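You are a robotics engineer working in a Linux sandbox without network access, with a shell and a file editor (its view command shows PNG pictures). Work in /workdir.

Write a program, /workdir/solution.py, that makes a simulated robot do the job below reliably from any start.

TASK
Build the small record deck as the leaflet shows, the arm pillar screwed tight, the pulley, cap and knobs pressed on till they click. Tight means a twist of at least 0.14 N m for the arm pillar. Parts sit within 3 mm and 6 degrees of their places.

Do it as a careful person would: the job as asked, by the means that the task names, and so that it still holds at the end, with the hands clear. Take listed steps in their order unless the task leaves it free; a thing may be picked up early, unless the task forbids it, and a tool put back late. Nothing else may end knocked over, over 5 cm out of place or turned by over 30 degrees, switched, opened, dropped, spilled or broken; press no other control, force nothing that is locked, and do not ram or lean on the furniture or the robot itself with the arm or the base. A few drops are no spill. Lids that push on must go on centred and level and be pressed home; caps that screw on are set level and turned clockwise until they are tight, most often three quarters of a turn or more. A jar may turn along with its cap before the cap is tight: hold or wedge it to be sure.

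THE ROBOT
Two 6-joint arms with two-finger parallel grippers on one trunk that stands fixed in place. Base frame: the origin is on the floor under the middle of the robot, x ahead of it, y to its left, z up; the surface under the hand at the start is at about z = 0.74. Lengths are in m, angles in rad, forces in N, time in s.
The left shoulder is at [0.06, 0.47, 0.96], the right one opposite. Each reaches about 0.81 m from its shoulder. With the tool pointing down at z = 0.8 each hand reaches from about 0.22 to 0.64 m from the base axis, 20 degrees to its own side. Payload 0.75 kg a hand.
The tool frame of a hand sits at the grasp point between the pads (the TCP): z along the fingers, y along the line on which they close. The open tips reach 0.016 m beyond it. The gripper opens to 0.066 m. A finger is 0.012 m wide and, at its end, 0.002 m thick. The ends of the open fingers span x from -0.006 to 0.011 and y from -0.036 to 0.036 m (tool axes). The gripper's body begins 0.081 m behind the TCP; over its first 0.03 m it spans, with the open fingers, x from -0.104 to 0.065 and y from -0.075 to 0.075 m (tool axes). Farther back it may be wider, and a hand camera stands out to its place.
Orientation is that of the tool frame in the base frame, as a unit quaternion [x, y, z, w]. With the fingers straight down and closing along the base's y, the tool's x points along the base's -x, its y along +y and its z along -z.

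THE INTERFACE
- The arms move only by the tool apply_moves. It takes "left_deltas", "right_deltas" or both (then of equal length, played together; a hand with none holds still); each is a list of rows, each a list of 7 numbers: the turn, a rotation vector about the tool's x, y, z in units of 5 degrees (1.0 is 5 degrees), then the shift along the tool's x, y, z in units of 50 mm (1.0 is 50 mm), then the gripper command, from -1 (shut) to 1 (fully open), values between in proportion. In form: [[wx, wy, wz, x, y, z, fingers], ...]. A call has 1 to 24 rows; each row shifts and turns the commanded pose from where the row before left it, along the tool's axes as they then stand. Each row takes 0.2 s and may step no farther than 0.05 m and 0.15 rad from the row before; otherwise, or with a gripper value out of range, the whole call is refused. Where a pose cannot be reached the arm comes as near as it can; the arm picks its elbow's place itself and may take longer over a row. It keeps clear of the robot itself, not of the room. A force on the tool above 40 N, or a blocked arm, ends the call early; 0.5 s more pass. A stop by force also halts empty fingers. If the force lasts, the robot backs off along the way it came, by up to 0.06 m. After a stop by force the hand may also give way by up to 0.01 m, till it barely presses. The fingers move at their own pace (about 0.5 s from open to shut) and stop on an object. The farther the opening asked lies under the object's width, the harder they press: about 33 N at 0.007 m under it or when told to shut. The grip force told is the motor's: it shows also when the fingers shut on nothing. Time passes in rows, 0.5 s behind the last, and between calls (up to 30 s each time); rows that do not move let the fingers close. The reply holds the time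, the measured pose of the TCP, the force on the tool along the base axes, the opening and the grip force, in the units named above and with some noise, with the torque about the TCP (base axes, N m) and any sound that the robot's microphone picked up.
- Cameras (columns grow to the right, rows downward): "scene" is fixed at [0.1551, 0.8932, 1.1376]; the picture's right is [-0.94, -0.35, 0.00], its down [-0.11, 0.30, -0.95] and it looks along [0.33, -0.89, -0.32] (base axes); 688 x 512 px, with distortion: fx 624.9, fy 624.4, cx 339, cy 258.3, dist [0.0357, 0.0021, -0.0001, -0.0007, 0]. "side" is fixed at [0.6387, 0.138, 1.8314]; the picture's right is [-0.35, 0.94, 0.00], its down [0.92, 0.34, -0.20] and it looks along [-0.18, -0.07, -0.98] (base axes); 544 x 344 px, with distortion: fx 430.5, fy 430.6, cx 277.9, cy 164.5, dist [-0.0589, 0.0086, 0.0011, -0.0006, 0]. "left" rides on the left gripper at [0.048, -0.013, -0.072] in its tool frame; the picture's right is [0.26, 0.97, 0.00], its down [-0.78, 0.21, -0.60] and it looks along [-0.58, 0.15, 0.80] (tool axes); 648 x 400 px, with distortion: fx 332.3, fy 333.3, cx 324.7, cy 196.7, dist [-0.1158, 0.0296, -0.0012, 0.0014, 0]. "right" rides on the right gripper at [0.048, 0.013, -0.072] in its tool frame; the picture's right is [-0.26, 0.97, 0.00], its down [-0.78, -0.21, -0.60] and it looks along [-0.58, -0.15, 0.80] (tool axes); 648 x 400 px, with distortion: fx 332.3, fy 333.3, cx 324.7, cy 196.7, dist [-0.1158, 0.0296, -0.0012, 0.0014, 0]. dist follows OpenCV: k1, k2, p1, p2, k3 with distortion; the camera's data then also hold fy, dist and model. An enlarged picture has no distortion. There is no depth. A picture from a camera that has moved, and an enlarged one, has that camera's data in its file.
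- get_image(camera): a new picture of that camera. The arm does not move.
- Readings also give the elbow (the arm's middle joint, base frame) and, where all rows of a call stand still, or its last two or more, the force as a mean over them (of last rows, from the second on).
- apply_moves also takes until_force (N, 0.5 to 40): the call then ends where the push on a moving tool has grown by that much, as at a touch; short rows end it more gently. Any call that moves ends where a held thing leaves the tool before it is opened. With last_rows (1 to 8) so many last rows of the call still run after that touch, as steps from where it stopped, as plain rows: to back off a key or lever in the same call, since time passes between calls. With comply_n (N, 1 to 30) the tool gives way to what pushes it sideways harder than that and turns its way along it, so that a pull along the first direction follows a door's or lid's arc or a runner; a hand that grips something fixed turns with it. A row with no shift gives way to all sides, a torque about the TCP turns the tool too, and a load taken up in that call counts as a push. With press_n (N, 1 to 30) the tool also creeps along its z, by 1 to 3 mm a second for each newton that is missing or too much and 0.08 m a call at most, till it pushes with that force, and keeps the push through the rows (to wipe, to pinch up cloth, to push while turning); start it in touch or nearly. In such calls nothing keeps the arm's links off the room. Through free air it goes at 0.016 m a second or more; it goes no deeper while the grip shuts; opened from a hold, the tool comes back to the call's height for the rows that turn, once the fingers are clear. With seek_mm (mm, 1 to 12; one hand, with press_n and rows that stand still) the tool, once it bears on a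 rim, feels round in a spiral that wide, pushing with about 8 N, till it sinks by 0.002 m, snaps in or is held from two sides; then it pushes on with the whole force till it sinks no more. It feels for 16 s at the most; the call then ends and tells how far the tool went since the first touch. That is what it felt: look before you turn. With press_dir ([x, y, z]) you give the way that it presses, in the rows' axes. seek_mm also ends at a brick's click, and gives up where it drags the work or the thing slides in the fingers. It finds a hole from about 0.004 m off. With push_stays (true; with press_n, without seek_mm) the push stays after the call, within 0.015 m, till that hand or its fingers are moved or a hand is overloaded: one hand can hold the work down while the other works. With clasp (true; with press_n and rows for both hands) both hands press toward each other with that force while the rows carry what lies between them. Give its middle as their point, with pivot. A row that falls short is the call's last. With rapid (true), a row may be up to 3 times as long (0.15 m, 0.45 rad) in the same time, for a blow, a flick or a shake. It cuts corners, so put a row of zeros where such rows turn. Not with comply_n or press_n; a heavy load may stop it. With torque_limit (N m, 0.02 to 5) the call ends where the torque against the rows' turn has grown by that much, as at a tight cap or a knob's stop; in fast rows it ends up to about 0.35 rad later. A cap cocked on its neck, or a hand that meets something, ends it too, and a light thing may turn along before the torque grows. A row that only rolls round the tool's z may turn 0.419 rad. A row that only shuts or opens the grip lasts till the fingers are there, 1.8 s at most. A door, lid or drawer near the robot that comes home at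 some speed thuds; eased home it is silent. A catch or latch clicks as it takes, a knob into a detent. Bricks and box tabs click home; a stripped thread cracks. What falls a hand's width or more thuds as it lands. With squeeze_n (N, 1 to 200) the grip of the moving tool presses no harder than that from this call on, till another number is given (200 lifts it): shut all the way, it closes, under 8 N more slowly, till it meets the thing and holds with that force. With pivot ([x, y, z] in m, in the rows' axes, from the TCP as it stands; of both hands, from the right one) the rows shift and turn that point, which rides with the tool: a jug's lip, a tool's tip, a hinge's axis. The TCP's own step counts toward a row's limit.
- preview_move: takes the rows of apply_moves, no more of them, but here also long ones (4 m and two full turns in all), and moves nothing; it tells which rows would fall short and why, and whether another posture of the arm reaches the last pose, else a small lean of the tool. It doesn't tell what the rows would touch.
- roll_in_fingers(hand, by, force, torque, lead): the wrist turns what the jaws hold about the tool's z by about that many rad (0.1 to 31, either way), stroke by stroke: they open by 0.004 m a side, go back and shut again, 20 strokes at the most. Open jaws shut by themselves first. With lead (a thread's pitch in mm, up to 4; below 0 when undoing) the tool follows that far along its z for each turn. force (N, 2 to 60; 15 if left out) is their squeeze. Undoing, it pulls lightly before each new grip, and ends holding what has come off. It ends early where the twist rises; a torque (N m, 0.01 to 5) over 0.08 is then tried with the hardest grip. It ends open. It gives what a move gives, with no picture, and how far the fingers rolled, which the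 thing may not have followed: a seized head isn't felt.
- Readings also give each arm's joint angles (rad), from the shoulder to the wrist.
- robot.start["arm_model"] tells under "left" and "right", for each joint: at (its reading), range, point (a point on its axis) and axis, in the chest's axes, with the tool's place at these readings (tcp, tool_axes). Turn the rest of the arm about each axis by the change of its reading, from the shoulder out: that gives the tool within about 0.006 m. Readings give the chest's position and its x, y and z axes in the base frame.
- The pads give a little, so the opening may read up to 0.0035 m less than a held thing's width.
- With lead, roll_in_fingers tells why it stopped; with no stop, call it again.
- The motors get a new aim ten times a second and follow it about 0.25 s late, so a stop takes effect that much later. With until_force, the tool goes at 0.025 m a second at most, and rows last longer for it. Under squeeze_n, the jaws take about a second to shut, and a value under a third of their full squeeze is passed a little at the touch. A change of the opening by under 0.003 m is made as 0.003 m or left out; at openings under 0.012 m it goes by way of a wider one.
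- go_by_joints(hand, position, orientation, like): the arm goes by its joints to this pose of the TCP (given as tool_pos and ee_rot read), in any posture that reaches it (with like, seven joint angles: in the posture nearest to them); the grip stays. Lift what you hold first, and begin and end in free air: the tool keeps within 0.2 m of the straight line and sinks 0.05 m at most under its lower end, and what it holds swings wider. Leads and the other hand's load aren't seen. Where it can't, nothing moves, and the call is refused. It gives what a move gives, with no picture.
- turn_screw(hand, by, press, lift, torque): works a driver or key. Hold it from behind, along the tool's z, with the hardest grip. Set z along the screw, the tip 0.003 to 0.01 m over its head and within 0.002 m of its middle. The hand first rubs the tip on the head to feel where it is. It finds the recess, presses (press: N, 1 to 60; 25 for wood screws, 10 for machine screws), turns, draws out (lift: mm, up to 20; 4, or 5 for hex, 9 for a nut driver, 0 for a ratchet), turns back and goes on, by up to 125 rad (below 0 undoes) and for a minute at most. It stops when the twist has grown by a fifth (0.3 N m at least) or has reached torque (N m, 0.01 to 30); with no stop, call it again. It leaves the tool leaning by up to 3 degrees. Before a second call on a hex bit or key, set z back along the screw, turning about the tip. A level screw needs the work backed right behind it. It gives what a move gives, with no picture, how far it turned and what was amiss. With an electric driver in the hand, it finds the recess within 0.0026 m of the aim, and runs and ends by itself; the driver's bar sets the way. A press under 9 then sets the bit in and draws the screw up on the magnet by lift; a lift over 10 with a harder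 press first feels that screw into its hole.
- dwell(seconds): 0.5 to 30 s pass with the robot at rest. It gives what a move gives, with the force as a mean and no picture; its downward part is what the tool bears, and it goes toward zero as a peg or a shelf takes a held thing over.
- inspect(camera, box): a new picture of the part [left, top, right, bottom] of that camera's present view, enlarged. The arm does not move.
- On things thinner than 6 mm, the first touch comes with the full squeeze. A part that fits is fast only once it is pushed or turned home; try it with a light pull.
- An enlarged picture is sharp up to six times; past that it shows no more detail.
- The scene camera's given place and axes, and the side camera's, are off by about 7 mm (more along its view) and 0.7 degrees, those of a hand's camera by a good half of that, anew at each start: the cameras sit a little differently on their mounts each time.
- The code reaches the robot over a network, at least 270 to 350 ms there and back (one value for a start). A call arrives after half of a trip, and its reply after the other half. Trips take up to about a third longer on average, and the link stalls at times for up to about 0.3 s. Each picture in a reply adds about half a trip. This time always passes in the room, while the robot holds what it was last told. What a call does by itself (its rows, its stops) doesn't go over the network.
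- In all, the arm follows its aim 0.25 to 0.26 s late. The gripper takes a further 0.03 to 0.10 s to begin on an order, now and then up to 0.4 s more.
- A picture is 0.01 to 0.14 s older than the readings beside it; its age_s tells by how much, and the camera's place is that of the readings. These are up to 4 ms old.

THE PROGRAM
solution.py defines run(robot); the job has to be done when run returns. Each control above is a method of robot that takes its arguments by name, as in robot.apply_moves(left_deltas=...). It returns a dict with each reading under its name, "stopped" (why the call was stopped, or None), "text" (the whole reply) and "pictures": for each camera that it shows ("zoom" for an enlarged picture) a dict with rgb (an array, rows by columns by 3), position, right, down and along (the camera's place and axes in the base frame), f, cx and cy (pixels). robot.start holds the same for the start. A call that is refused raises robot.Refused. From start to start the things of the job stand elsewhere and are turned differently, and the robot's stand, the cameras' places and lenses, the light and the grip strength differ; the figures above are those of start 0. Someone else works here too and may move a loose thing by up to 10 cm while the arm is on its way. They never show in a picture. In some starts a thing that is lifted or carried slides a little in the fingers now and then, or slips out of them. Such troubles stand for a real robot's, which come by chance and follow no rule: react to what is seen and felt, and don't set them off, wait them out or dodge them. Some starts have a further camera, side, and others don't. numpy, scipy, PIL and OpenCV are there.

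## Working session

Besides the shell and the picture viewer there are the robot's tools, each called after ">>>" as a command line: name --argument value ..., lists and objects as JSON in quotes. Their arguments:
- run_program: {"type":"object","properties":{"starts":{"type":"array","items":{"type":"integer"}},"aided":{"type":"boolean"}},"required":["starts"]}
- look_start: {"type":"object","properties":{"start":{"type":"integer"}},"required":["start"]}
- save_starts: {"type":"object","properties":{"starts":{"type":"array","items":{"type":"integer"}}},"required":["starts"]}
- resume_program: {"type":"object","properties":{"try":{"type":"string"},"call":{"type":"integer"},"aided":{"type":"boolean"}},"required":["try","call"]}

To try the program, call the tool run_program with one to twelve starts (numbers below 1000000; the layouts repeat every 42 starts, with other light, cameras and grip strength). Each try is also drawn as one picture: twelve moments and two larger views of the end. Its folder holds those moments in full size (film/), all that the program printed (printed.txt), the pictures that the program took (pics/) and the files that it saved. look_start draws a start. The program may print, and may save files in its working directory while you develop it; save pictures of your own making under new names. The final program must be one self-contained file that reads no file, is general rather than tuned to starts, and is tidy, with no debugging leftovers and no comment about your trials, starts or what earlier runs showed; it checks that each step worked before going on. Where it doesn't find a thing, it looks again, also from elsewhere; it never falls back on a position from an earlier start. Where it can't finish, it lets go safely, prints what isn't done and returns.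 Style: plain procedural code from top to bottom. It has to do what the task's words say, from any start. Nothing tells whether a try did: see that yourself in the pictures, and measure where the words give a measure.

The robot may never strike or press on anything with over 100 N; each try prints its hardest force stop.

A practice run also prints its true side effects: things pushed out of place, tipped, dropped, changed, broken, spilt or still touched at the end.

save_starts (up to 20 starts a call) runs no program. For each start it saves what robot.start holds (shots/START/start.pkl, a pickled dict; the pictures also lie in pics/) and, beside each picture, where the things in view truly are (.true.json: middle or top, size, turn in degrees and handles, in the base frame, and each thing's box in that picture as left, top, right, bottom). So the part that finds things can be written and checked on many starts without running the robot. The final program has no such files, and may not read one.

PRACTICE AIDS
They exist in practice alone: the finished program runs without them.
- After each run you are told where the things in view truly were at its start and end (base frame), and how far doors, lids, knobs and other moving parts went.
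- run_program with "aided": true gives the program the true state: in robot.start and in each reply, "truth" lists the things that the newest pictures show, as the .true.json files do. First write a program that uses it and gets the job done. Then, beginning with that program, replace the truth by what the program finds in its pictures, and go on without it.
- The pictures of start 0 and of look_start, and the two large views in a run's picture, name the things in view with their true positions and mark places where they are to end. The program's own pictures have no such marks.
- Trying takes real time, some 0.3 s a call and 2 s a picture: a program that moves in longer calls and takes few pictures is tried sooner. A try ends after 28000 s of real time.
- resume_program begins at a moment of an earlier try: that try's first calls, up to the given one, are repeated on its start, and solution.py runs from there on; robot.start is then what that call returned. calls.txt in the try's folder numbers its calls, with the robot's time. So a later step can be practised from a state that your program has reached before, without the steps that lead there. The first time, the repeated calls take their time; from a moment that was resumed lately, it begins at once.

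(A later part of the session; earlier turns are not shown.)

```bash
cd /workdir && cat src/a_geometry.py src/b_shapes.py src/d_arms.py src/e_room.py
```

```text
"""Builds the small record deck with two arms.

Every part is found and measured by fitting its edges to the hand cameras' pictures.
Poses are 4 x 4 matrices; lengths are in metres unless a name says mm.
"""
from types import SimpleNamespace

import cv2
import numpy as np
from scipy.spatial import ConvexHull
from scipy.spatial.transform import Rotation

# ---------------------------------------------------------------- geometry

MM = 0.001
DEG = np.pi / 180
EX, EY, EZ = np.eye(3)


def unit(v):
    v = np.asarray(v, float)
    return v / np.maximum(np.linalg.norm(v, axis=-1, keepdims=True), 1e-12)


def norm(v):
    return float(np.linalg.norm(v))


def wrap(angle):
    return (angle + np.pi) % (2 * np.pi) - np.pi


def rot(vector):
    return cv2.Rodrigues(np.array(vector, float))[0]


def rotvec(R):
    return Rotation.from_matrix(R).as_rotvec()


def angle_between(a, b):
    return float(np.arccos(np.clip(unit(a) @ unit(b), -1, 1)))


def swing(a, b):
    """The smallest rotation that takes direction a to direction b."""
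    axis = np.cross(a, b)
    if norm(axis) < 1e-9:
        axis = np.cross(a, (0.6, 0.48, 0.64))
    return rot(unit(axis) * angle_between(a, b))


def frame(p=(0, 0, 0), R=None):
    T = np.eye(4)
    T[:3, 3] = p
    if R is not None:
        T[:3, :3] = R
    return T


END_FOR_END = np.diag([-1.0, -1, 1, 1])


def inv(T):
    return frame(-T[:3, :3].T @ T[:3, 3], T[:3, :3].T)


def carry(T, points):
    return np.asarray(points) @ T[:3, :3].T + T[:3, 3]


def shifted(T, shift):
    return frame(T[:3, 3] + shift, T[:3, :3])


def nudged(T, twist):
    return frame(T[:3, 3] + twist[:3], rot(twist[3:]) @ T[:3, :3])


def turned_about(T, point, angle):
    """The pose turned about the vertical through a point."""
    return frame(point, rot(EZ * angle)) @ frame(-point) @ T


def twist_between(A, B):
    """The shift and turn, in the outer frame's axes, that take pose A to pose B."""
    return np.r_[B[:3, 3] - A[:3, 3], rotvec(B[:3, :3] @ A[:3, :3].T)]


def heading(v):
    return float(np.arctan2(v[1], v[0]))


# ---------------------------------------------------------------- shapes
# A shape holds convex solids (for hiding and for clearance) and points on its edges. An edge point is a row of:
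# place, step to the next point, the normals of the two faces that meet there, and the number of its solid piece.
# The measures of the pieces are in millimetres.

def line(a, b, normal_a, normal_b, tag=0):
    n = max(2, int(norm(b - a) / (0.5 * MM)))
    rest = np.r_[(b - a) / n, normal_a, normal_b, tag]
    return np.c_[a + np.outer((np.arange(n) + 0.5) / n, b - a), np.tile(rest, (n, 1))]


def circle(centre, axis, radius, face_a, face_b):
    """A round edge; each face's normal is given as (outward, along the axis)."""
    n = max(16, int(2 * np.pi * radius / (0.5 * MM)))
    a = np.arange(n) * 2 * np.pi / n
    out = np.c_[np.cos(a), np.sin(a), 0 * a] @ swing(EZ, axis).T
    normals = [unit(f[0] * out + f[1] * axis) for f in (face_a, face_b)]
    return np.c_[centre + radius * out, np.cross(axis, out) * 2 * np.pi * radius / n, *normals, 0 * a]


def piece(edges=(), solids=(), barrels=(), patches=()):
    return SimpleNamespace(edges=list(edges), solids=list(solids), barrels=list(barrels), patches=list(patches))


def convex(normals, offsets, corners, radius=0, axis=None):
    centre = (corners.min(0) + corners.max(0)) / 2
    return SimpleNamespace(normals=np.array(normals), offsets=np.array(offsets), corners=corners, centre=centre,
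                           bound=np.linalg.norm(corners - centre, axis=1).max(), radius=radius, axis=axis)


def cylinder(radius, low, high, colour, bevel=(0, 0), at=(0, 0, 0), axis=EZ, middle=None):
    r, low, high, at = radius * MM, low * MM, high * MM, np.array(at) * MM
    edges = []
    for end, cut, way in ((low, bevel[0] * MM, -1), (high, bevel[1] * MM, 1)):
        if cut:
            edges.append(circle(at + axis * (end - way * cut), axis, r, (1, 0), (1, way)))
        edges.append(circle(at + axis * end, axis, r - cut, (1, way if cut else 0), (0, way)))
    a = np.arange(16) * np.pi / 8
    rim = r * np.c_[np.cos(a), np.sin(a), 0 * a] @ swing(EZ, axis).T
    solid = convex([axis, -axis], [at @ axis + high, -at @ axis - low],
                   np.r_[at + rim + axis * low, at + rim + axis * high], r, axis)
    patches = [(at + out + axis * height, out / r, colour) for out in rim
               for height in np.arange(low + 3 * MM, high - 2.5 * MM, max(4 * MM, (high - low) / 6))]
    for share, shade in ((1 - 3 * MM / r, colour), (0.5, middle or colour))[:(radius > 5.5) + (radius > 12)]:
        patches += [(at + out * share + axis * end, axis * way, shade) for out in rim for end, way in ((low, -1), (high, 1))]
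    barrel = (at + axis * (low + bevel[0] * MM), axis, high - low - sum(bevel) * MM, r)
    return piece(edges, [solid], [barrel] if barrel[2] > 1.5 * MM else [], patches)


def polyhedron(corners, colour):
    corners = np.array(corners, float) * MM
    solid = hull(corners / MM).solids[0]
    on_face = np.abs(corners @ solid.normals.T - solid.offsets).T < 0.01 * MM
    edges = [line(*corners[on_face[i] & on_face[j]], solid.normals[i], solid.normals[j])
             for i in range(len(on_face)) for j in range(i) if (on_face[i] & on_face[j]).sum() == 2]
    patches = [(0.55 * corners[own].mean(0) + 0.45 * corner, normal, colour)
               for own, normal in zip(on_face, solid.normals) if np.sort(np.ptp(corners[own], axis=0))[1] > 3.5 * MM
               for corner in corners[own]]
    return piece(edges, [solid], patches=patches)


def block(low, high, colour):
    return polyhedron([(x, y, z) for x in (low[0], high[0]) for y in (low[1], high[1]) for z in (low[2], high[2])], colour)


def hull(corners):
    corners = np.array(corners, float) * MM
    faces = np.unique(ConvexHull(corners).equations.round(7), axis=0)
    return piece(solids=[convex(faces[:, :3], -faces[:, 3], corners)])


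def ring(radius, height, way=1, at=(0, 0, 0), axis=EZ):
    """A round mark or the rim of a hole on a face that looks along the axis (way 1) or against it (-1)."""
    return piece([circle((np.array(at) + axis * height) * MM, axis, radius * MM, (0, way), (0, way))])


def end_face(radius, height, way, colour):
    """The middle of a round end: the mouth of a hole, or plain if it has a colour of its own."""
    spots = np.array([(0, 0), (1, 0), (0, 1), (-1, 0), (0, -1)]) * 0.4 * radius
    patches = [(np.r_[spot, height] * MM, EZ * way, colour) for spot in spots] * 2
    return piece(ring(radius, height, way).edges if colour == "hole" else [], patches=patches)


def ends(radius, length, colour):
    """A hole in the lower end and none in the upper."""
    return end_face(radius, 0, -1, "hole"), end_face(radius, length, 1, colour)


def outline(corners, normal):
    """A straight-sided mark or the rim of a hole on a face."""
    corners = np.array(corners) * MM
    return piece([line(a, b, normal, normal) for a, b in zip(corners, np.roll(corners, -1, 0))])


def shape_of(*pieces):
    edges = [np.c_[e[:, :12], np.full(len(e), n if p.solids else -1)] for n, p in enumerate(pieces) for e in p.edges]
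    barrels = [b + (n,) for n, p in enumerate(pieces) for b in p.barrels]
    solids = [s for p in pieces for s in p.solids]
    patches = [np.array(column) for column in zip(*[patch for p in pieces for patch in p.patches])]
    return SimpleNamespace(edges=np.vstack(edges) if edges else np.zeros((0, 13)), barrels=barrels, solids=solids,
                           patches=patches,
                           corners=np.vstack([s.corners for s in solids] or [np.zeros(3)]))


# The plinth's frame: the middle of its top, x to the right and y to the back as seen from the knobs' side.
BEARING, IDLER_POST, MOTOR_SHAFT = (-25, 8, 0), (-66, 48.2, 0), (-75.5, 21.8, 0)
STUD, SOCKET, KNOB_SHAFTS = (105, 55, 0), (105, -20, 0), ((-117, -75, 0), (56, -80, 0))
PLINTH_TOP = 36 * MM

SHAPES = {
    "plinth": shape_of(
        block((-139.5, -99.5, -28.7), (139.5, 99.5, 0), "wood"),
        ring(10.9, 0.3, at=BEARING), ring(5.1, 0.3, at=BEARING),
        cylinder(7, 0, 3, "metal", at=IDLER_POST), cylinder(3, 3, 16, "metal", (0, 1), IDLER_POST),
        ring(9, 1, at=MOTOR_SHAFT), cylinder(2, 1, 11, "metal", (0, 0.8), MOTOR_SHAFT),
        cylinder(4, 0, 14, "metal", (0, 1), STUD),
        outline(np.array(SOCKET) + [(-5.3, -3.7, 0), (5.3, -3.7, 0), (5.3, 3.7, 0), (-5.3, 3.7, 0)], EZ),
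        *[cylinder(6, 0, 2, "metal", at=at) for at in KNOB_SHAFTS],
        *[cylinder(3, 2, 12, "metal", (0, 1), at) for at in KNOB_SHAFTS]),
    "idler": shape_of(cylinder(20, 0, 12, "red", middle="metal"),
                      ring(14.6, 12), ring(4.3, 12), ring(14.6, 0, -1), ring(4.3, 0, -1)),
    "pulley": shape_of(cylinder(7, 0, 15, "brass", (0, 1)), *ends(3.3, 15, "brass")),
    "spindle": shape_of(cylinder(5, 0, 24, "metal", (1, 0)), cylinder(14, 24, 42, "metal"),
                        cylinder(3.5, 42, 70, "metal", (0, 1))),
    "platter": shape_of(cylinder(85, 0, 20, "metal"), cylinder(83, 20, 22, "cork"), cylinder(18.5, 22, 34, "metal"),
                        ring(3.7, 34)),
    "rest": shape_of(block((-5, -3.5, 0), (5, 3.5, 13), "cream"), block((-9, -6, 13), (9, 6, 40), "cream"),
                     *[polyhedron([(side * x, y, z) for x, z in ((5, 40), (9, 40), (9, 50), (7, 50), (5, 47)) for y in (-6, 6)],
                                  "cream") for side in (-1, 1)]),
    "pillar": shape_of(cylinder(13, 0, 24, "black"), cylinder(4, 24, 49, "metal", (0, 1.2)), ring(5, 0, -1)),
    "arm": shape_of(cylinder(11, 0, 16, "metal"), ring(4.2, 16),
                    cylinder(4, -100, -10, "metal", at=(0, 0, 8), axis=EY),
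                    polyhedron([(x * half, y, 8 + z * half) for y, half in ((-100, 2.5), (-112.8, 2.5), (-114, 1.3))
                                for x in (-1, 1) for z in (-1, 1)], "metal"),
                    cylinder(5.5, 10, 16.5, "metal", at=(0, 0, 8), axis=EY),
                    cylinder(4, 16.5, 40, "metal", (0, 1), (0, 0, 8), EY)),
    "cap": shape_of(cylinder(9.5, 0, 14, "orange", (0, 1.5)), *ends(5, 14, "orange")),
    "headshell": shape_of(block((-8, -15, 7), (8, 15, 21), "black"), block((-6, -14, 0), (6, 10, 7), "red"),
                          outline([(-2.7, 15, 11.3), (2.7, 15, 11.3), (2.7, 15, 16.7), (-2.7, 15, 16.7)], EY)),
    "counterweight": shape_of(cylinder(12, -9, 9, "metal"), ring(5.3, 9), ring(5.3, -9, -1)),
    "weight": shape_of(cylinder(20, 0, 16, "brass", (0, 2)), *ends(5, 16, "brass")),
    "knob": shape_of(cylinder(11, 0, 16, "cream", (0, 1.5)), *ends(4, 16, "cream")),
}

# The board's frame: the middle of its top, with the plinth's axes as both are laid out.
BOARD_THICKNESS = 10 * MM
BOARD = shape_of(block((-390, -160, -10), (390, 160, 0), "green"))
HOLDERS = shape_of(cylinder(11, 0, 12, "green", at=(194.5, 75, 0)), block((183, -4, 0), (206, 4, 22), "green"),
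                   block((251, 8, 0), (256, 32, 4), "green"), block((274, 8, 0), (279, 32, 4), "green"),
                   block((321, -57, 0), (350, -33, 10), "green"), cylinder(10.5, 0, 22, "green", at=(-340, -110, 0)))

# The gripper, in the tool frame. A finger's sections are (z, x from, x to, y from, y to), y from its pad outward.
FINGER_TIP = np.array([3.7, 0, 16]) * MM
FINGER_SECTIONS = ((16, -1.5, 9, 0.3, 1.5), (-20, -13.6, 19.7, 3.4, 16.5), (-42, -22, 28, 5, 23), (-81, -16, 20, 6, 26))
GRIPPER_BODY = shape_of(
    block((-24, -75, -108), (26, 75, -81), "black"), block((-26, -26, -230), (26, 26, -108), "black"),
    hull([(x, y, z) for x, z in ((24, -81), (42, -72), (57, -65), (69, -82), (52, -97), (24, -97)) for y in (-28, 28)]),
    hull([(x, y, z) for x, z in ((-24, -108), (-97, -98), (-110, -118), (-70, -150), (-24, -145)) for y in (-26, 26)]))


def fingers(gap):
    pieces = []
    for side in (-1, 1):
        sections = [[(x, side * (gap / MM / 2 + y), s[0]) for x in s[1:3] for y in s[3:5]] for s in FINGER_SECTIONS]
        pieces += [hull(a + b) for a, b in zip(sections, sections[1:])]
    return shape_of(*pieces)


def finger_edges(gap):
    """The edges of the open fingers that the hand's own camera sees."""
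    heel, fork = (-1.51, 0.3, 15.9), (2.54, 1.9, -2.41)
    ends = [(heel, (8.96, 0.3, 15.9)), (heel, (-13.56, 3.43, -20)), (fork, (-3.41, 3.43, -20)),
            (fork, (6.07, 3.43, -20)), ((8.96, 0.54, 15.9), (16.29, 15.74, -20))]
    return shape_of(piece([line(*[(np.array(p) * MM + EY * gap / 2) * (1, side, 1) for p in pair], EX, EX)
                           for side in (-1, 1) for pair in ends]))


# ---------------------------------------------------------------- the arms' geometry and its errors
# Joint vectors are (waist, shoulder, elbow, forearm roll, wrist pitch, wrist roll), signed as the right arm reads them.

SHOULDERS = {"left": np.array([0.06, 0.47, 0.96]), "right": np.array([0.06, -0.47, 0.96])}
JOINT_SIGNS = {"left": np.array([-1, 1, 1, -1, 1, -1]), "right": np.ones(6)}
UPPER_ARM, FOREARM, HAND = np.array([0.05955, 0, 0.3]), 0.3, 0.1998
TOOL_AXES = np.array([[0, 0, 1], [0, 1, 0], [-1, 0, 0]])
# Usable ranges: they leave out the stretched elbow and the straight wrist.
JOINT_LOW, JOINT_HIGH = np.array([-1.7, -1.2, 0.45, -2.4, 0.3, -2.9]), np.array([1.7, 1.17, 2.85, 2.4, 1.95, 2.9])

# The calibration holds, for each arm, six joint offsets, five joints' give under gravity and a twist of the tool;
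# then the plinth's x, y, z and heading. These are the spreads before anything is seen.
ARM_SPREADS = np.r_[0.03, 0.015, 0.015, 0.06, 0.06, 0.08, [0.006] * 5, [1.5 * MM] * 3, [0.3 * DEG] * 3]
PLINTH_SPREADS = np.array([0.03, 0.03, 0.003, 0.2])
PLINTH_STATE = slice(2 * len(ARM_SPREADS), None)
TABLE_HEIGHT = 0.74

S = SimpleNamespace()  # All that is known of the robot and the job.


class Setback(Exception):
    """Something did not go as intended; the step is tried again."""


def chain(arm, q):
    """The tool's pose, and the joints' axes and points, at these joint angles."""
    waist = rot(EZ * q[0])
    upper = waist @ rot(EY * q[1])
    fore = upper @ rot(EY * (q[2] - np.pi / 2))
    wrist = fore @ rot(EX * q[3]) @ rot(EY * q[4])
    elbow_at = arm.shoulder + upper @ UPPER_ARM
    wrist_at = elbow_at + fore[:, 0] * FOREARM
    tool = frame(wrist_at + wrist[:, 0] * HAND, wrist @ rot(EX * q[5]) @ TOOL_AXES)
    axes = np.array([EZ, waist[:, 1], waist[:, 1], fore[:, 0], wrist[:, 1], wrist[:, 0]])
    return tool, axes, np.array([arm.shoulder] * 2 + [elbow_at] + [wrist_at] * 3)


def joints_for(arm, T):
    """The joint angles for one tool pose or a stack of them; a pose too far away gives a stretched elbow."""
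    wrist = T[..., :3, 3] - T[..., :3, 2] * HAND - arm.shoulder
    waist, out = np.arctan2(wrist[..., 1], wrist[..., 0]), np.hypot(wrist[..., 0], wrist[..., 1])
    span, upper = np.hypot(out, wrist[..., 2]), norm(UPPER_ARM)
    rise = np.arctan2(wrist[..., 2], out) + np.arccos(
        np.clip((upper ** 2 + span ** 2 - FOREARM ** 2) / (2 * upper * span), -1, 1))
    slope = np.arctan2(wrist[..., 2] - upper * np.sin(rise), out - upper * np.cos(rise))
    shoulder = np.arctan2(UPPER_ARM[2], UPPER_ARM[0]) - rise
    along = np.stack([np.cos(waist) * np.cos(slope), np.sin(waist) * np.cos(slope), np.sin(slope)], -1)
    across = np.stack([-np.sin(waist), np.cos(waist), 0 * waist], -1)
    M = np.stack([along, across, np.cross(along, across)], -2) @ T[..., :3, :3] @ TOOL_AXES.T
    return np.stack([waist, shoulder, np.pi / 2 - slope - shoulder, np.arctan2(M[..., 1, 0], -M[..., 2, 0]),
                     np.arccos(np.clip(M[..., 0, 0], -1, 1)), np.arctan2(M[..., 0, 1], M[..., 0, 2])], -1)


def joints_at(arm, T, near):
    """Sharpens coarsely read joint angles with a pose that was read beside them."""
    tool, axes, points = chain(arm, near)
    weights = np.r_[[1 / (0.05 * MM)] * 3, [1 / 0.001] * 3]
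    slopes = np.c_[np.cross(axes, tool[:3, 3] - points), axes].T * weights[:, None]
    return near + np.linalg.solve(slopes.T @ slopes + np.eye(6) / 0.001 ** 2,
                                  slopes.T @ (twist_between(tool, T) * weights))


def gravity_levers(arm, q):
    """The load of gravity on each joint but the waist, as a share of the usual."""
    tool, axes, points = chain(arm, q)
    lever = carry(tool, (-0.015, 0, -0.11)) - points
    return (lever[:, 0] * axes[:, 1] - lever[:, 1] * axes[:, 0])[1:] / (0.4, 0.3, 0.06, 0.06, 0.015)


def joint_errors(arm, q, calibration):
    own = calibration[arm.state]
    return own[:6] + np.r_[0, own[6:11] * gravity_levers(arm, q)]


def tool_error(arm, calibration):
    return nudged(np.eye(4), calibration[arm.state][11:])


def true_tool(arm, q=None, calibration=None):
    """Where the tool really is when the joints read q."""
    q = arm.q if q is None else q
    calibration = S.calibration if calibration is None else calibration
    return chain(arm, q + joint_errors(arm, q, calibration))[0] @ tool_error(arm, calibration)


def reading_for(arm, T):
    """What the joints must read for the tool really to be at T."""
    q = joints_for(arm, T @ inv(tool_error(arm, S.calibration)))
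    return q - joint_errors(arm, q - S.calibration[arm.state][:6], S.calibration)


def within_reach(arm, T, margin=0.0):
    q = joints_for(arm, T) - S.calibration[arm.state][:6]
    return ((q > JOINT_LOW + margin) & (q < JOINT_HIGH - margin)).all(-1)


def plinth_pose(calibration=None):
    x, y, z, turn = (S.calibration if calibration is None else calibration)[PLINTH_STATE]
    return frame((x, y, z), rot(EZ * turn))


# ---------------------------------------------------------------- free space
# The room is a map of heights on a millimetre grid, in three versions with growing margins round the things.

EXACT, TIGHT, ROOMY = 0, 1, 2
MAP_CORNER, MAP_SIZE = np.array([-0.1, -0.9]), (1100, 1800)


def cells(points):
    return np.round((points[..., :2] - MAP_CORNER) / MM).astype(np.int32)


def raise_ground(ground, corners):
    spots = cv2.convexHull(np.ascontiguousarray(cells(corners)[:, ::-1]))[:, 0]
    low, high = np.clip(spots.min(0), 0, None), np.clip(spots.max(0) + 1, 0, None)
    patch = ground[low[1]:high[1], low[0]:high[0]]
    if patch.size:
        np.maximum(patch, cv2.fillConvexPoly(np.zeros_like(patch), spots - low, float(corners[:, 2].max())), out=patch)


def bodies(without=()):
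    """The shapes and poses of all that is known to stand on the table."""
    fixed = [] if S.board is None else [(BOARD, S.board), (HOLDERS, S.board), (SHAPES["plinth"], plinth_pose())]
    return fixed + [(part.shape, pose_of(part)) for part in S.parts
                    if part.pose is not None and not any(part is other for other in without)]


def pose_of(part):
    """A mounted part's pose is kept in the plinth's frame."""
    return plinth_pose() @ part.pose if part.mounted else part.pose


def ground_map(things):
    """Heights of the table, the robot's stand, the leaflet behind the board and the given things."""
    ground = np.full(MAP_SIZE, TABLE_HEIGHT, np.float32)
    raise_ground(ground, np.array([(x, y, 0.85) for x in (-0.1, 0.185) for y in (-0.9, 0.9)]))
    for shoulder in SHOULDERS.values():
        raise_ground(ground, shoulder + np.array([(x, y, 0.04) for x in (-0.1, 0.1) for y in (-0.1, 0.1)]))
    if S.board is None:
        raise_ground(ground, np.array([(x, y, 0.85) for x in (0.2, 0.8) for y in (-0.7, 0.7)]))
    board = frame((0.44, 0, TABLE_HEIGHT + BOARD_THICKNESS), rot(EZ * -np.pi / 2)) if S.board is None else S.board
    for back in np.arange(0, 0.16, 0.008):
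        raise_ground(ground, carry(board, [(x, y, 1.8 * back - 0.008) for x in (-0.3, 0.3) for y in (0.195 + back, 0.6)]))
    for shape, T in things:
        for solid in shape.solids:
            raise_ground(ground, carry(T, solid.corners))
    discs = [cv2.getStructuringElement(cv2.MORPH_ELLIPSE, (n, n)) for n in (5, 17)]
    return np.array([ground, cv2.dilate(ground, discs[0]), cv2.dilate(ground, discs[1]) + 4 * MM])


def fixed_ground():
    """Heights of the table, the board, the tone arm's pedestal, the plinth and the platter on it, drawn in at their edges."""
    ground = np.full(MAP_SIZE, S.board[2, 3] - BOARD_THICKNESS, np.float32)
    raise_ground(ground, carry(S.board, BOARD.corners))
    raise_ground(ground, carry(S.board, HOLDERS.solids[0].corners))
    raise_ground(ground, carry(plinth_pose(), SHAPES["plinth"].solids[0].corners))
    for part in S.parts:
        if part.name == "platter" and part.mounted:
            raise_ground(ground, carry(pose_of(part), part.shape.solids[1].corners))
    return cv2.erode(ground, np.ones((5, 5)))


def height_at(ground, points):
    spots = np.clip(cells(points), 0, np.array(MAP_SIZE) - 1)
    return ground[spots[..., 0], spots[..., 1]]


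def skin(shape, spacing):
    """Points on the surfaces of a shape's solids, about `spacing` apart."""
    points = []
    for solid in shape.solids:
        for a, b, c in solid.corners[ConvexHull(solid.corners).simplices]:
            n = int(max(norm(a - b), norm(b - c), norm(c - a)) / spacing * 1.5) + 1
            i, j = np.triu_indices(n + 1)
            points.append(a + np.outer(j / n, b - a) + np.outer(i / n, c - b))
    points = np.vstack(points)
    points = points[np.argsort(-np.linalg.norm(points - points.mean(0), axis=1))]
    return points[np.unique(np.round(points / spacing), axis=0, return_index=True)[1]]


BODY_SKIN = skin(GRIPPER_BODY, 14 * MM)
FINGER_SKIN = np.r_[[p for p in skin(fingers(0), 3.5 * MM) if p[2] > -12 * MM],
                    [p for p in skin(fingers(0), 9 * MM) if p[2] <= -12 * MM]]


def hand_points(gap):
    """Points on the gripper, and for each the least map that it must clear: the exact one near the finger tips."""
    points = np.r_[FINGER_SKIN + np.outer(np.sign(FINGER_SKIN[:, 1]), EY * gap / 2), BODY_SKIN]
    return points, np.where(points[:, 2] < -25 * MM, TIGHT, EXACT)


def clearance(ground, T, points, maps):
    """The least height of the points over the ground, for one pose or a stack of them."""
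    placed = points @ np.swapaxes(T[..., :3, :3], -1, -2) + T[..., None, :3, 3]
    spots = np.clip(cells(placed), 0, np.array(MAP_SIZE) - 1)
    return (placed[..., 2] - ground[maps, spots[..., 0], spots[..., 1]]).min(-1)
```

```bash
cd /workdir && cat src/f_motion.py src/h_parts.py src/i_planning.py
```

```text
# ---------------------------------------------------------------- moving
# Friction keeps each joint anywhere in a band round its command. An arm's `lag` is how far each joint reads
# above its command while it turns upward; turning downward it reads a band's width higher.

FRICTION_BAND = np.array([6, 44, 14, 4, 7, 6]) * 0.001
USUAL_LAG = np.array([-2.5, 8, -3, -2, -3, -2.5]) * 0.001
LAG_RANGE = np.array([5, 18, 10, 8, 8, 6]) * 0.001
JOINT_STIFFNESS = np.array([140, 265, 227, 75, 140, 25])  # N m for each radian that a joint is held off its command.
FULL_GAP = 0.066
PARKED = np.array([0, -0.45, 1.75, 0, 1.5, 0])


def listen(reply):
    """Counts the parts that are heard to click home, less those that pop off again."""
    sounds = " ".join(line for line in reply.get("text", "").splitlines() if "heard" in line)
    S.clicks += ("snap" in sounds or "click" in sounds) - ("pop" in sounds)
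    return reply


def take_reading(reading):
    S.reading = listen(reading)
    for arm in S.arms:
        arm.q = joints_at(arm, read_tool(arm), np.delete(reading[arm.name + "_joint angles"], 2) * JOINT_SIGNS[arm.name])
        arm.gap = reading[arm.name + "_finger_gap"]


def read_tool(arm):
    return frame(S.reading[arm.name + "_tool_pos"], Rotation.from_quat(S.reading[arm.name + "_ee_rot"]).as_matrix())


def force_on(arm):
    return np.array(S.reading[arm.name + "_ft_force"])


def strain_for(arm, force, point):
    """How far the command must lie beyond the joints for this point of the tool to press with this force."""
    tool, axes, points = chain(arm, arm.q)
    return np.cross(axes, carry(tool, point) - points) @ force / JOINT_STIFFNESS


def guess_command(arm):
    """Infers the command from the readings, after a call that has set it to the measured pose."""
    bearing = strain_for(arm, -EZ * np.clip(force_on(arm)[2] - 3, 0, 8), np.zeros(3))
    arm.aim = arm.q + bearing - arm.lag - FRICTION_BAND * (0.5, 0, 0.5, 0.5, 0.5, 0.5)


def send_rows(arm, rows, **options):
    """Plays these rows; false if the call was cut short."""
    rows = [[float(value) for value in row] + [float(2 * arm.opening / FULL_GAP - 1)] for row in rows]
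    take_reading(S.robot.apply_moves(**{arm.name + "_deltas": rows}, **options))
    if S.reading["stopped"] or "out of reach" in S.reading["text"]:
        guess_command(arm)
        return False
    return True


def command(arm, aims):
    """Commands these joint angles, a row each; false if the call was cut short."""
    rows = []
    for aim in aims:
        step = inv(chain(arm, arm.aim)[0]) @ chain(arm, aim)[0]
        parts = int(max(norm(step[:3, 3]) / 0.045, norm(rotvec(step[:3, :3])) / 0.14)) + 1
        poses = [chain(arm, q)[0] for q in np.linspace(arm.aim, aim, parts + 1)]
        steps = [inv(a) @ b for a, b in zip(poses, poses[1:])]
        rows += [np.r_[rotvec(s[:3, :3]) / (5 * DEG), s[:3, 3] / 0.05] for s in steps]
        arm.aim = aim
    return all(send_rows(arm, rows[first:first + 24]) for first in range(0, len(rows), 24))


def learn_lag(arm, way, gain):
    """Updates the lag of the joints that have just turned this way (1, -1 or 0 for each)."""
    strain = arm.q - arm.aim
    edge = strain - FRICTION_BAND * (way < 0)
    lag = np.clip(arm.lag + gain * (way != 0) * (edge - arm.lag), strain - FRICTION_BAND, strain)
    arm.lag = np.clip(lag, USUAL_LAG - LAG_RANGE, USUAL_LAG + LAG_RANGE)
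    arm.aim = arm.aim + lag - arm.lag  # Any more than that means that the command is not where it was thought to be.


def follow(arm, path, free=True):
    """Leads the joints through these readings, taking up the friction band wherever one turns back."""
    start = arm.q
    lag, aims, last = np.clip(start - arm.aim, arm.lag, arm.lag + FRICTION_BAND), [], start
    way = np.zeros(6)
    for q in path:
        moving = np.abs(q - last) > 0.0004
        way, last = np.where(moving, np.sign(q - last), way), np.where(moving, q, last)
        aims.append(q - np.where(way > 0, arm.lag, np.where(way < 0, arm.lag + FRICTION_BAND, lag)))
    if not command(arm, aims):
        return False
    if free:
        learn_lag(arm, way * (np.abs(path - start).max(0) > 0.002), 0.85)
    return True


def paced(arm, path, stride):
    """The path cut into rows of about this length, with shorter ones at both ends."""
    poses = [chain(arm, q)[0] for q in path]
    steps = [twist_between(a, b) for a, b in zip(poses, poses[1:])]
    run = np.r_[0, np.cumsum([max(norm(s[:3]), 0.25 * norm(s[3:])) + 1e-9 for s in steps])]
    count = int(run[-1] / stride) + 1
    strides = np.r_[0.4, np.ones(count), 0.4, 0.12, 0.04] if run[-1] > 2 * MM else np.ones(1)
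    marks = np.cumsum(strides) / strides.sum() * run[-1]
    return np.array([np.interp(marks, run, joint) for joint in np.transpose(path)]).T


def straight_path(arm, T):
    here = true_tool(arm)
    step = twist_between(here, T)
    return [arm.q] + [reading_for(arm, nudged(here, step * share)) for share in np.linspace(0, 1, 9)[1:]]


def glide(arm, T, stride=0.012, free=True):
    """Takes the tool to T on a straight line; false if the call was cut short."""
    path = np.array(straight_path(arm, T))
    if ((path[-1] < JOINT_LOW - 0.12) | (path[-1] > JOINT_HIGH + 0.06)).any() or np.abs(np.diff(path, axis=0)).max() > 0.5:
        raise Setback("a pose is out of the arm's reach")
    return follow(arm, paced(arm, path, stride), free)


CUBE = np.stack(np.meshgrid(*[np.linspace(-1, 1, 21)] * 3), -1).reshape(-1, 3)


def nudge(arm, point, shift, way, free=True):
    """Shifts a point that rides with the tool by a few millimetres, most exactly across `way`.

    Small turns are followed unevenly, so the command is only shifted: as far as it takes with the joints' friction."""
    tool, axes, points = chain(arm, arm.q)
    per_shift = np.linalg.inv(np.c_[np.cross(axes, tool[:3, 3] - points), axes].T)[:, :3]
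    lever, weights = np.cross(axes, carry(tool, point) - points), np.eye(3) - 0.7 * np.outer(way, way)
    best = shift
    for span in (7 * MM, 0.8 * MM):
        tries = best + span * CUBE
        strain = arm.q - arm.aim - tries @ per_shift.T
        turns = np.clip(strain, arm.lag, arm.lag + FRICTION_BAND) - strain
        pick = ((((turns @ lever - shift) @ weights) ** 2).sum(1) + 0.01 * ((tries - shift) ** 2).sum(1)).argmin()
        best, turn = tries[pick], turns[pick]
    aimed = chain(arm, arm.aim)[0]
    arm.aim = joints_for(arm, shifted(aimed, best))
    if not send_rows(arm, [np.r_[0, 0, 0, best @ aimed[:3, :3] / 0.1]] * 2):
        return False
    if free:
        learn_lag(arm, np.sign(turn) * (np.abs(turn) > 0.0005), 0.5)
    return True


def must(done):
    if not done:
        raise Setback("the arm was stopped")


def miss_of(arm, T, point, way):
    """How far the point lies from where it would with the tool at T: across `way`, and short along it."""
    miss = carry(T, point) - carry(true_tool(arm), point)
    return miss - way * (miss @ way), float(miss @ way)


def close_in(arm, T, point, way, gap, tolerance, slack=3.5 * MM):
    """Creeps along `way` toward the tool pose T till the point is in line with its place, and short of it by the gap
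    or up to `slack` more."""
    for _ in range(8):
        across, short = miss_of(arm, T, point, way)
        spare = short - gap
        note('close', None, None, [], np.r_[across, spare] * 1000)
        if norm(across) < tolerance and -1 * MM < spare < slack:
            return
        if force_on(arm) @ way < -17 and spare > 3 * MM:
            raise Setback("something is in the way")
        step = spare - 0.3 * slack
        must(nudge(arm, point, 0.85 * across + way * np.minimum(step, max(2 * MM, step - 2 * MM)), way))


def lean(arm, force, point):
    """Makes a point of the tool press on what it touches with this force; false if the call was cut short."""
    strain = strain_for(arm, force, point)
    edge = np.clip(strain / 0.01, -1, 1) * (0.5, 1, 1, 0, 0, 0)
    return command(arm, np.linspace(arm.aim, arm.q + strain - arm.lag - FRICTION_BAND * (1 - edge) / 2, 4)[1:])


def set_fingers(arm, opening):
    arm.opening = float(np.clip(opening, 0, FULL_GAP))
    send_rows(arm, np.zeros((2, 6)))


def way_up(arm, q, ground, points):
    """Joint readings that lead straight up from q till these points on the tool are well clear of everything."""
    path, T = [q], true_tool(arm, q)
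    while len(path) < 10 and clearance(ground, T, points, ROOMY) < 0.012 and within_reach(arm, shifted(T, EZ * 0.008), -0.05):
        T = shifted(T, EZ * 0.008)
        path.append(reading_for(arm, T))


def travel(arm, goal):
    """Swings the joints to these readings, in an arch high enough to clear everything."""
    points = hand_points(max(arm.gap, arm.opening))[0]
    if arm.held:
        points = np.r_[points, carry(arm.grasp, arm.held.skin)]
    ground = ground_map(bodies())
    up, down = way_up(arm, arm.q, ground, points), way_up(arm, goal, ground, points)[::-1]
    if norm(true_tool(arm, goal)[:2, 3] - true_tool(arm)[:2, 3]) < 0.004 and np.abs(goal - arm.q).max() < 0.15:
        up, down = up[:1], down[-1:]
    share = np.linspace(0, 1, 61)[:, None]
    arch = np.minimum(1, 7 * np.minimum(share, 1 - share)) * np.array([0, -1, 0, 0, 0, 0])
    across = np.clip(1.2 * share - 0.1, 0, 1)
    best = None
    for height in np.arange(0, 0.65, 0.05):
        path = up[-1] + (across if height else share) * (down[0] - up[-1]) + height * arch
        tools = np.array([true_tool(arm, q) for q in path])
        free = clearance(ground, tools, points, ROOMY)
        ends = [free[end] - 0.004 + 0.5 * np.linalg.norm(tools[:, :3, 3] - tools[end, :3, 3], axis=1) for end in (0, -1)]
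        lack = (np.minimum(0.012, np.minimum(*ends)) - free).max()
        if best is None or lack < best[0]:
            best = (lack, path)
        if lack <= 0:
            break
    path = np.r_[paced(arm, up, 0.012)[:-2], paced(arm, np.r_[best[1], down], 0.022 if arm.held else 0.032)]
    if not follow(arm, path):
        raise Setback("the arm was stopped on its way")


def park(arm):
    if np.abs(arm.q - PARKED).max() > 0.1:
        travel(arm, PARKED)


def go(arm, T):
    """Takes the tool to T through free space, with the other arm out of the way."""
    for other in S.arms:
        if other is not arm:
            park(other)
    travel(arm, reading_for(arm, T))


# ---------------------------------------------------------------- the parts, their places and the ways to hold them
# A grip is (middle, closing axis, width) in the part's frame. A grasp is a tool pose in that frame. A stance is a way
# in which the part can lie on level ground.

UPRIGHT, INVERTED, LYING, SIDEWAYS = np.eye(3), rot(EX * np.pi), rot(EX * np.pi / 2), rot(EY * np.pi / 2)
GRASP_TILTS = np.array([0, 10, 18, 25, 32, 38, 42, 45, 48, 54, 65, 78, 90]) * DEG
PAD_POINTS = np.array([(3, 0, 4), (3.3, 0, 8), (3.6, 0, 11)]) * MM
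FINGER_ROOM = 12 * MM
PEDESTAL = cylinder(20, -12, 0, "green")  # The tone arm waits on a stand as wide as its hub; the fingers must stay above it.


def grasps_of(solids, grips):
    grasps = []
    tilts = np.unique(wrap(np.r_[GRASP_TILTS, -GRASP_TILTS, np.pi - GRASP_TILTS, np.pi + GRASP_TILTS]).round(6))
    for middle, closing, width in grips:
        points = hand_points(width * MM + FINGER_ROOM / 2)[0]
        first = -EY if abs(closing[2]) > 0.5 else -EZ
        for tilt in tilts if closing[2] == 0 else [0]:
            along = rot(closing * tilt) @ first
            R = np.c_[np.cross(closing, along), closing, along]
            for shallow, pad in enumerate(PAD_POINTS):
                T = frame(np.array(middle) * MM - R @ pad, R)
                if not hidden(solids, carry(T, points), T[:3, 3] - 5 * along, -0.7 * MM).any():
                    grasps.append((T, width * MM, 0.06 * shallow ** 1.5))
    poses, widths, costs = (np.array(column) for column in zip(*grasps))
    return SimpleNamespace(poses=poses, widths=widths, costs=costs)


def make_part(name, label, colour, seat, depth, grips, stances, turns=36, two_faced=False, base=None, way=-EZ, mouth=(0, 0, 0),
              fastening=None):
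    """`seat` is the part's final pose in the frame of its base (a part's name, or else the plinth). It gets there by
    sliding `depth` millimetres along `way`, `mouth` first. It looks the same after any of `turns` equal turns."""
    shape = SHAPES[name]
    middle = (shape.corners.min(0) + shape.corners.max(0)) / 2
    symmetries = [frame(R=rot(EZ * 2 * np.pi * n / turns)) for n in range(turns)]
    if two_faced:
        symmetries += [T @ frame(2 * middle, INVERTED) for T in symmetries]
    grasps = grasps_of(shape.solids + (PEDESTAL.solids if name == "arm" else []), grips)
    return SimpleNamespace(
        name=name, label=label, colour=colour, core=max(shape.solids, key=lambda solid: np.ptp(solid.corners, axis=0).prod()),
        shape=shape, middle=middle, skin=skin(shape, (8 if name == "platter" else 5) * MM), seat=seat, depth=depth * MM,
        radius=np.linalg.norm(shape.corners - middle, axis=1).max(), grasps=grasps, stances=stances,
        symmetries=np.array(symmetries), round=turns > 4, two_faced=two_faced, base=base, way=way, mouth=np.array(mouth) * MM,
        fastening=fastening, stands=name not in ("spindle", "rest"), level=way[2] == 0,
        pose=None, mounted=False, fastened=False, done=False, last_seen=None, not_at=[], places=None, move=None,
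        mishaps=np.zeros((2, len(grasps.poses))), clicks=0, efforts=0, doubts=0, vain_searches=0)


def seat_at(place, height=0, R=None):
    return frame((np.array(place) + EZ * height) * MM, R)


def round_grips(height, width, length):
    return [((0, 0, height), EY, width)] + [((0, 0, length / 2), way, length) for way in (EZ, -EZ)]


def both_ways(middle, closing, width):
    return [(middle, closing, width), (middle, -closing, width)]


def list_parts():
    """The parts in the leaflet's order."""
    any_way = (UPRIGHT, INVERTED, LYING)
    box_ways = (UPRIGHT, SIDEWAYS, SIDEWAYS.T, INVERTED, LYING, LYING.T)
    hub_grips = [grip for turn in (-22, 0, 22) for grip in both_ways((0, 0, 11), rot(EZ * turn * DEG) @ EX, 22)]
    return [
        make_part("pulley", "motor pulley", "brass", seat_at(MOTOR_SHAFT, 1.5), 9.5, round_grips(9, 14, 15), any_way,
                  fastening="click"),
        make_part("idler", "idler wheel", "red", seat_at(IDLER_POST, 3.2), 13, round_grips(7.5, 40, 12), (UPRIGHT, LYING),
                  two_faced=True),
        make_part("spindle", "spindle", "metal", seat_at(BEARING, -22), 22, [((0, 0, 34), EY, 28)], (LYING, UPRIGHT)),
        make_part("platter", "platter", "cork", seat_at(BEARING, 4), 26, [((0, 0, 30), EY, 37)], (UPRIGHT,), mouth=(0, 0, 16)),
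        make_part("rest", "arm rest", "cream", seat_at(SOCKET, -13), 13, [((0, 0, 31), EX, 18), ((0, 0, 31), EY, 12)],
                  (LYING, SIDEWAYS, UPRIGHT), turns=2),
        make_part("pillar", "arm pillar", "black", seat_at(STUD, 0.2), 13.8, [((0, 0, 14), EY, 26)], (UPRIGHT, LYING),
                  fastening="screw"),
        make_part("arm", "tone arm", "metal", seat_at(STUD, 24.2), 25, hub_grips, (UPRIGHT,), turns=1),
        make_part("cap", "pivot cap", "orange", seat_at((0, 0, 16)), 9, round_grips(8, 19, 14), any_way, base="arm",
                  fastening="click"),
        make_part("headshell", "headshell", "black", seat_at((0, -115.5, -6)), 13, both_ways((0, -3, 14), EX, 16), box_ways,
                  turns=1, base="arm", way=EY, mouth=(0, 15, 14)),
        make_part("counterweight", "counterweight", "metal", seat_at((0, 25.5, 8), R=LYING.T), 23.5,
                  [((0, 0, 0), EY, 24), ((0, 0, 0), EZ, 18)], (LYING, UPRIGHT), two_faced=True, base="arm", way=-EY,
                  mouth=(0, 0, -9)),
        make_part("weight", "record weight", "brass", seat_at((0, 0, 34)), 10, round_grips(9, 40, 16), any_way, base="platter"),
        *[make_part("knob", label, "cream", seat_at(shaft, 2), 10, round_grips(9, 22, 16), any_way, fastening="click")
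          for label, shaft in zip(("speed knob", "volume knob"), KNOB_SHAFTS)]]


def part_named(name):
    return next(part for part in S.parts if part.name == name)


def base_pose(part):
    return plinth_pose() if part.base is None else pose_of(part_named(part.base))


def run_in(part):
    """The straight move that takes the part from clear of its seat into it."""
    return base_pose(part)[:3, :3] @ part.way * (part.depth + 0.008)


def resting(part, R, place):
    """The part's pose when it lies turned like this with its middle over a place on the ground."""
    return frame(place - np.r_[(R @ part.middle)[:2], (part.shape.corners @ R[2]).min()], R)


def headings(part, stance, count):
    """The stance turned about the vertical, as far as that makes a difference."""
    return [stance] if part.round and abs(stance[2, 2]) > 0.9 else [
        rot(EZ * 2 * np.pi * n / count) @ stance for n in range(count)]


# ---------------------------------------------------------------- planning
# A part goes to its seat in one grasp, or by way of put-downs that let it change hands or be turned over.

BACK_OFF, LIFT = 0.035, 0.04
FAIR_COST = 1.2


def list_liberties():
    """Ways of bending a grasp in a tight place, the mildest first: (cost, change of the tool's pose, finger room)."""
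    pad = frame(PAD_POINTS[1])
    turns = [(0, np.zeros(3))] + [(angle / 12, axis * angle * side * DEG) for side in (-1, 1)
                                  for axis, angle in ((EX, 10), (EZ, 14), (EX, 18), (EX, 26))]
    return sorted([(cost + 0.2 * abs(aside) + 0.2 * back + 0.05 * (12 - room),
                    frame((aside * MM, 0, -back * MM)) @ pad @ frame(R=rot(turn)) @ inv(pad), room * MM)
                   for cost, turn in turns for aside in (0, -2.5, 2.5) for back in (0, 2.5) for room in (12, 6)],
                  key=lambda liberty: liberty[0])


LIBERTIES = list_liberties()


def reach_margin(arm, T):
    q = joints_for(arm, T) - S.calibration[arm.state][:6]
    return np.minimum(q - JOINT_LOW, JOINT_HIGH - q).min(-1)


def moved(poses, shifts):
    poses = poses.copy()
    poses[..., :3, 3] += shifts
    return poses


def tool_costs(arm, tools, gap, ground, approach):
    """What speaks against each of these tool poses, which the held part reaches by the move `approach`."""
    costs, live = np.full(len(tools), np.inf), np.flatnonzero(tools[:, 2, 2] < -0.35)
    stages = np.array([tools[live], moved(tools[live], -BACK_OFF * tools[live, :3, 2]), moved(tools[live], -approach)])
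    margin = np.minimum(reach_margin(arm, stages).min(0), reach_margin(arm, moved(stages[2], EZ * 0.01)))
    points, maps = hand_points(gap)
    good = margin > 0
    for every in (12, 1):
        good[good] = clearance(ground, stages[:, good], points[::every], maps[::every]).min(0) > 0.3 * MM
    free = clearance(ground, stages[:, good], points, maps + 1).min(0)
    costs[live[good]] = (0.25 * (1 + stages[0, good, 2, 2]) + 4 * np.clip(0.25 - margin[good], 0, None) ** 2
                         + np.interp(free, np.array([-20, -2, 0, 3]) * MM, (1.0, 0.6, 0.2, 0))
                         + 0.02 * np.abs(joints_for(arm, stages[0, good])[:, 5]))
    return costs


def grasp_costs(part, grasps, pose, ground, approach=-EZ * LIFT, liberty=LIBERTIES[0]):
    """For each arm and grasp: the least cost of holding the part at this pose, and the tool pose that has it."""
    tools = pose @ part.symmetries @ (grasps.poses @ liberty[1])[:, None]
    costs = np.zeros((len(S.arms),) + tools.shape[:2])
    for n, arm in enumerate(S.arms):
        for width in set(grasps.widths):
            alike = tools[grasps.widths == width]
            costs[n, grasps.widths == width] = tool_costs(
                arm, alike.reshape(-1, 4, 4), width + liberty[2], ground, approach).reshape(alike.shape[:2])
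    return costs.min(2) + liberty[0], tools[np.arange(len(tools)), costs.argmin(2)]


def seat_costs(part, grasps, ground):
    costs, tools = grasp_costs(part, grasps, base_pose(part) @ part.seat, ground, run_in(part))
    return 2 * costs, tools


def free_spots(part, ground):
    """Level places with room for the part, first those that both arms reach best."""
    spots = []
    for height in (S.board[2, 3], plinth_pose()[2, 3]):
        room = cv2.distanceTransform((np.abs(ground[EXACT] - height) < 0.7 * MM).astype(np.uint8), cv2.DIST_L2, 5) * MM
        grid = np.argwhere(room[::8, ::8] > min(part.radius, 0.04) + 0.008) * 8
        spots.append(np.c_[grid * MM + MAP_CORNER, np.full(len(grid), height), np.minimum(room[tuple(grid.T)], 0.07)])
    spots, chosen = np.vstack(spots), []
    if not len(spots):
        raise Setback("there is no room to put it down")
    distances = np.array([np.linalg.norm(spots[:, :2] - arm.shoulder[:2], axis=1) for arm in S.arms])
    for unease in [distances.max(0)] * 4 + [np.abs(own - 0.5) for own in distances] * 2:
        unease = unease - 1.5 * spots[:, 3]
        for spot in chosen:
            unease = unease + (np.linalg.norm(spots[:, :3] - spot, axis=1) < 0.05)
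        chosen.append(spots[unease.argmin(), :3])
    return chosen


def stop_overs(part, ground):
    """The poses in which the part may be set down, each with the cost of getting from there to the seat, and that
    cost for each arm and grasp with the part in the hand."""
    places = []
    for spot in free_spots(part, ground):
        for stance in part.stances:
            for R in headings(part, stance, 12) if stance is not UPRIGHT or part.stands else []:
                pose = resting(part, R, spot)
                if clearance(ground, pose, part.skin, ROOMY) > -5 * MM:
                    places.append(SimpleNamespace(pose=pose, risk=1.3 if part.round and abs(R[2, 2]) < 0.5 else 1.0,
                                                  costs=grasp_costs(part, part.grasps, pose, ground)[0]))
    ahead = seat_costs(part, part.grasps, ground)[0]
    for _ in range(4):
        for place in places:
            place.ahead = place.risk + (place.costs + ahead + part.grasps.costs).min()
            ahead = np.minimum(ahead, place.costs + place.ahead)
    return places, ahead


def plan_pick(part, to_seat=True):
    """The arm, tool pose and grasp with which the best way to the seat begins, or else just the easiest;
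    None if there is no way."""
    ground, pose, best = ground_map(bodies([part])), pose_of(part), None
    ahead, places = (seat_costs(part, part.grasps, ground)[0], None) if to_seat else (0 * part.mishaps, [])
    if not np.isfinite(ahead).any():
        return None
    for liberty in LIBERTIES:
        start, tools = grasp_costs(part, part.grasps, pose, ground, run_in(part) if part.mounted else -EZ * LIFT, liberty)
        start = start + part.grasps.costs + part.mishaps
        if places is None and (start + ahead).min() > FAIR_COST:
            places, ahead = stop_overs(part, ground)
        n, grasp = np.unravel_index((start + ahead).argmin(), ahead.shape)
        if (start + ahead)[n, grasp] < (best.cost if best else np.inf):
            held = inv(tools[n, grasp] @ inv(liberty[1])) @ pose
            best = SimpleNamespace(arm=S.arms[n], tool=tools[n, grasp], grasp=grasp, part_in_hand=held, width=part.grasps.widths[grasp],
                                   room=liberty[2], cost=(start + ahead)[n, grasp], own_cost=start[n, grasp], places=places)
        if best and best.own_cost < liberty[0] + 0.6:
            break
    return best


def plan_place(arm, places):
    """Where the held part goes next: the tool's pose, and whether that is at the part's seat. None if nowhere."""
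    part, n, ground = arm.held, S.arms.index(arm), ground_map(bodies())
    grasps = SimpleNamespace(poses=inv(arm.grasp)[None], widths=np.array([arm.gap]))
    costs, tools = seat_costs(part, grasps, ground)
    options = [(costs[n, 0], tools[n, 0], True)]
    if costs[n, 0] > FAIR_COST:
        for place in places or stop_overs(part, ground)[0]:
            costs, tools = grasp_costs(part, grasps, place.pose, ground)
            options.append((costs[n, 0] + min(place.ahead, 20), tools[n, 0], False))
    cost, tool, final = min(options, key=lambda option: option[0])
    return (tool, final) if np.isfinite(cost) else None
```

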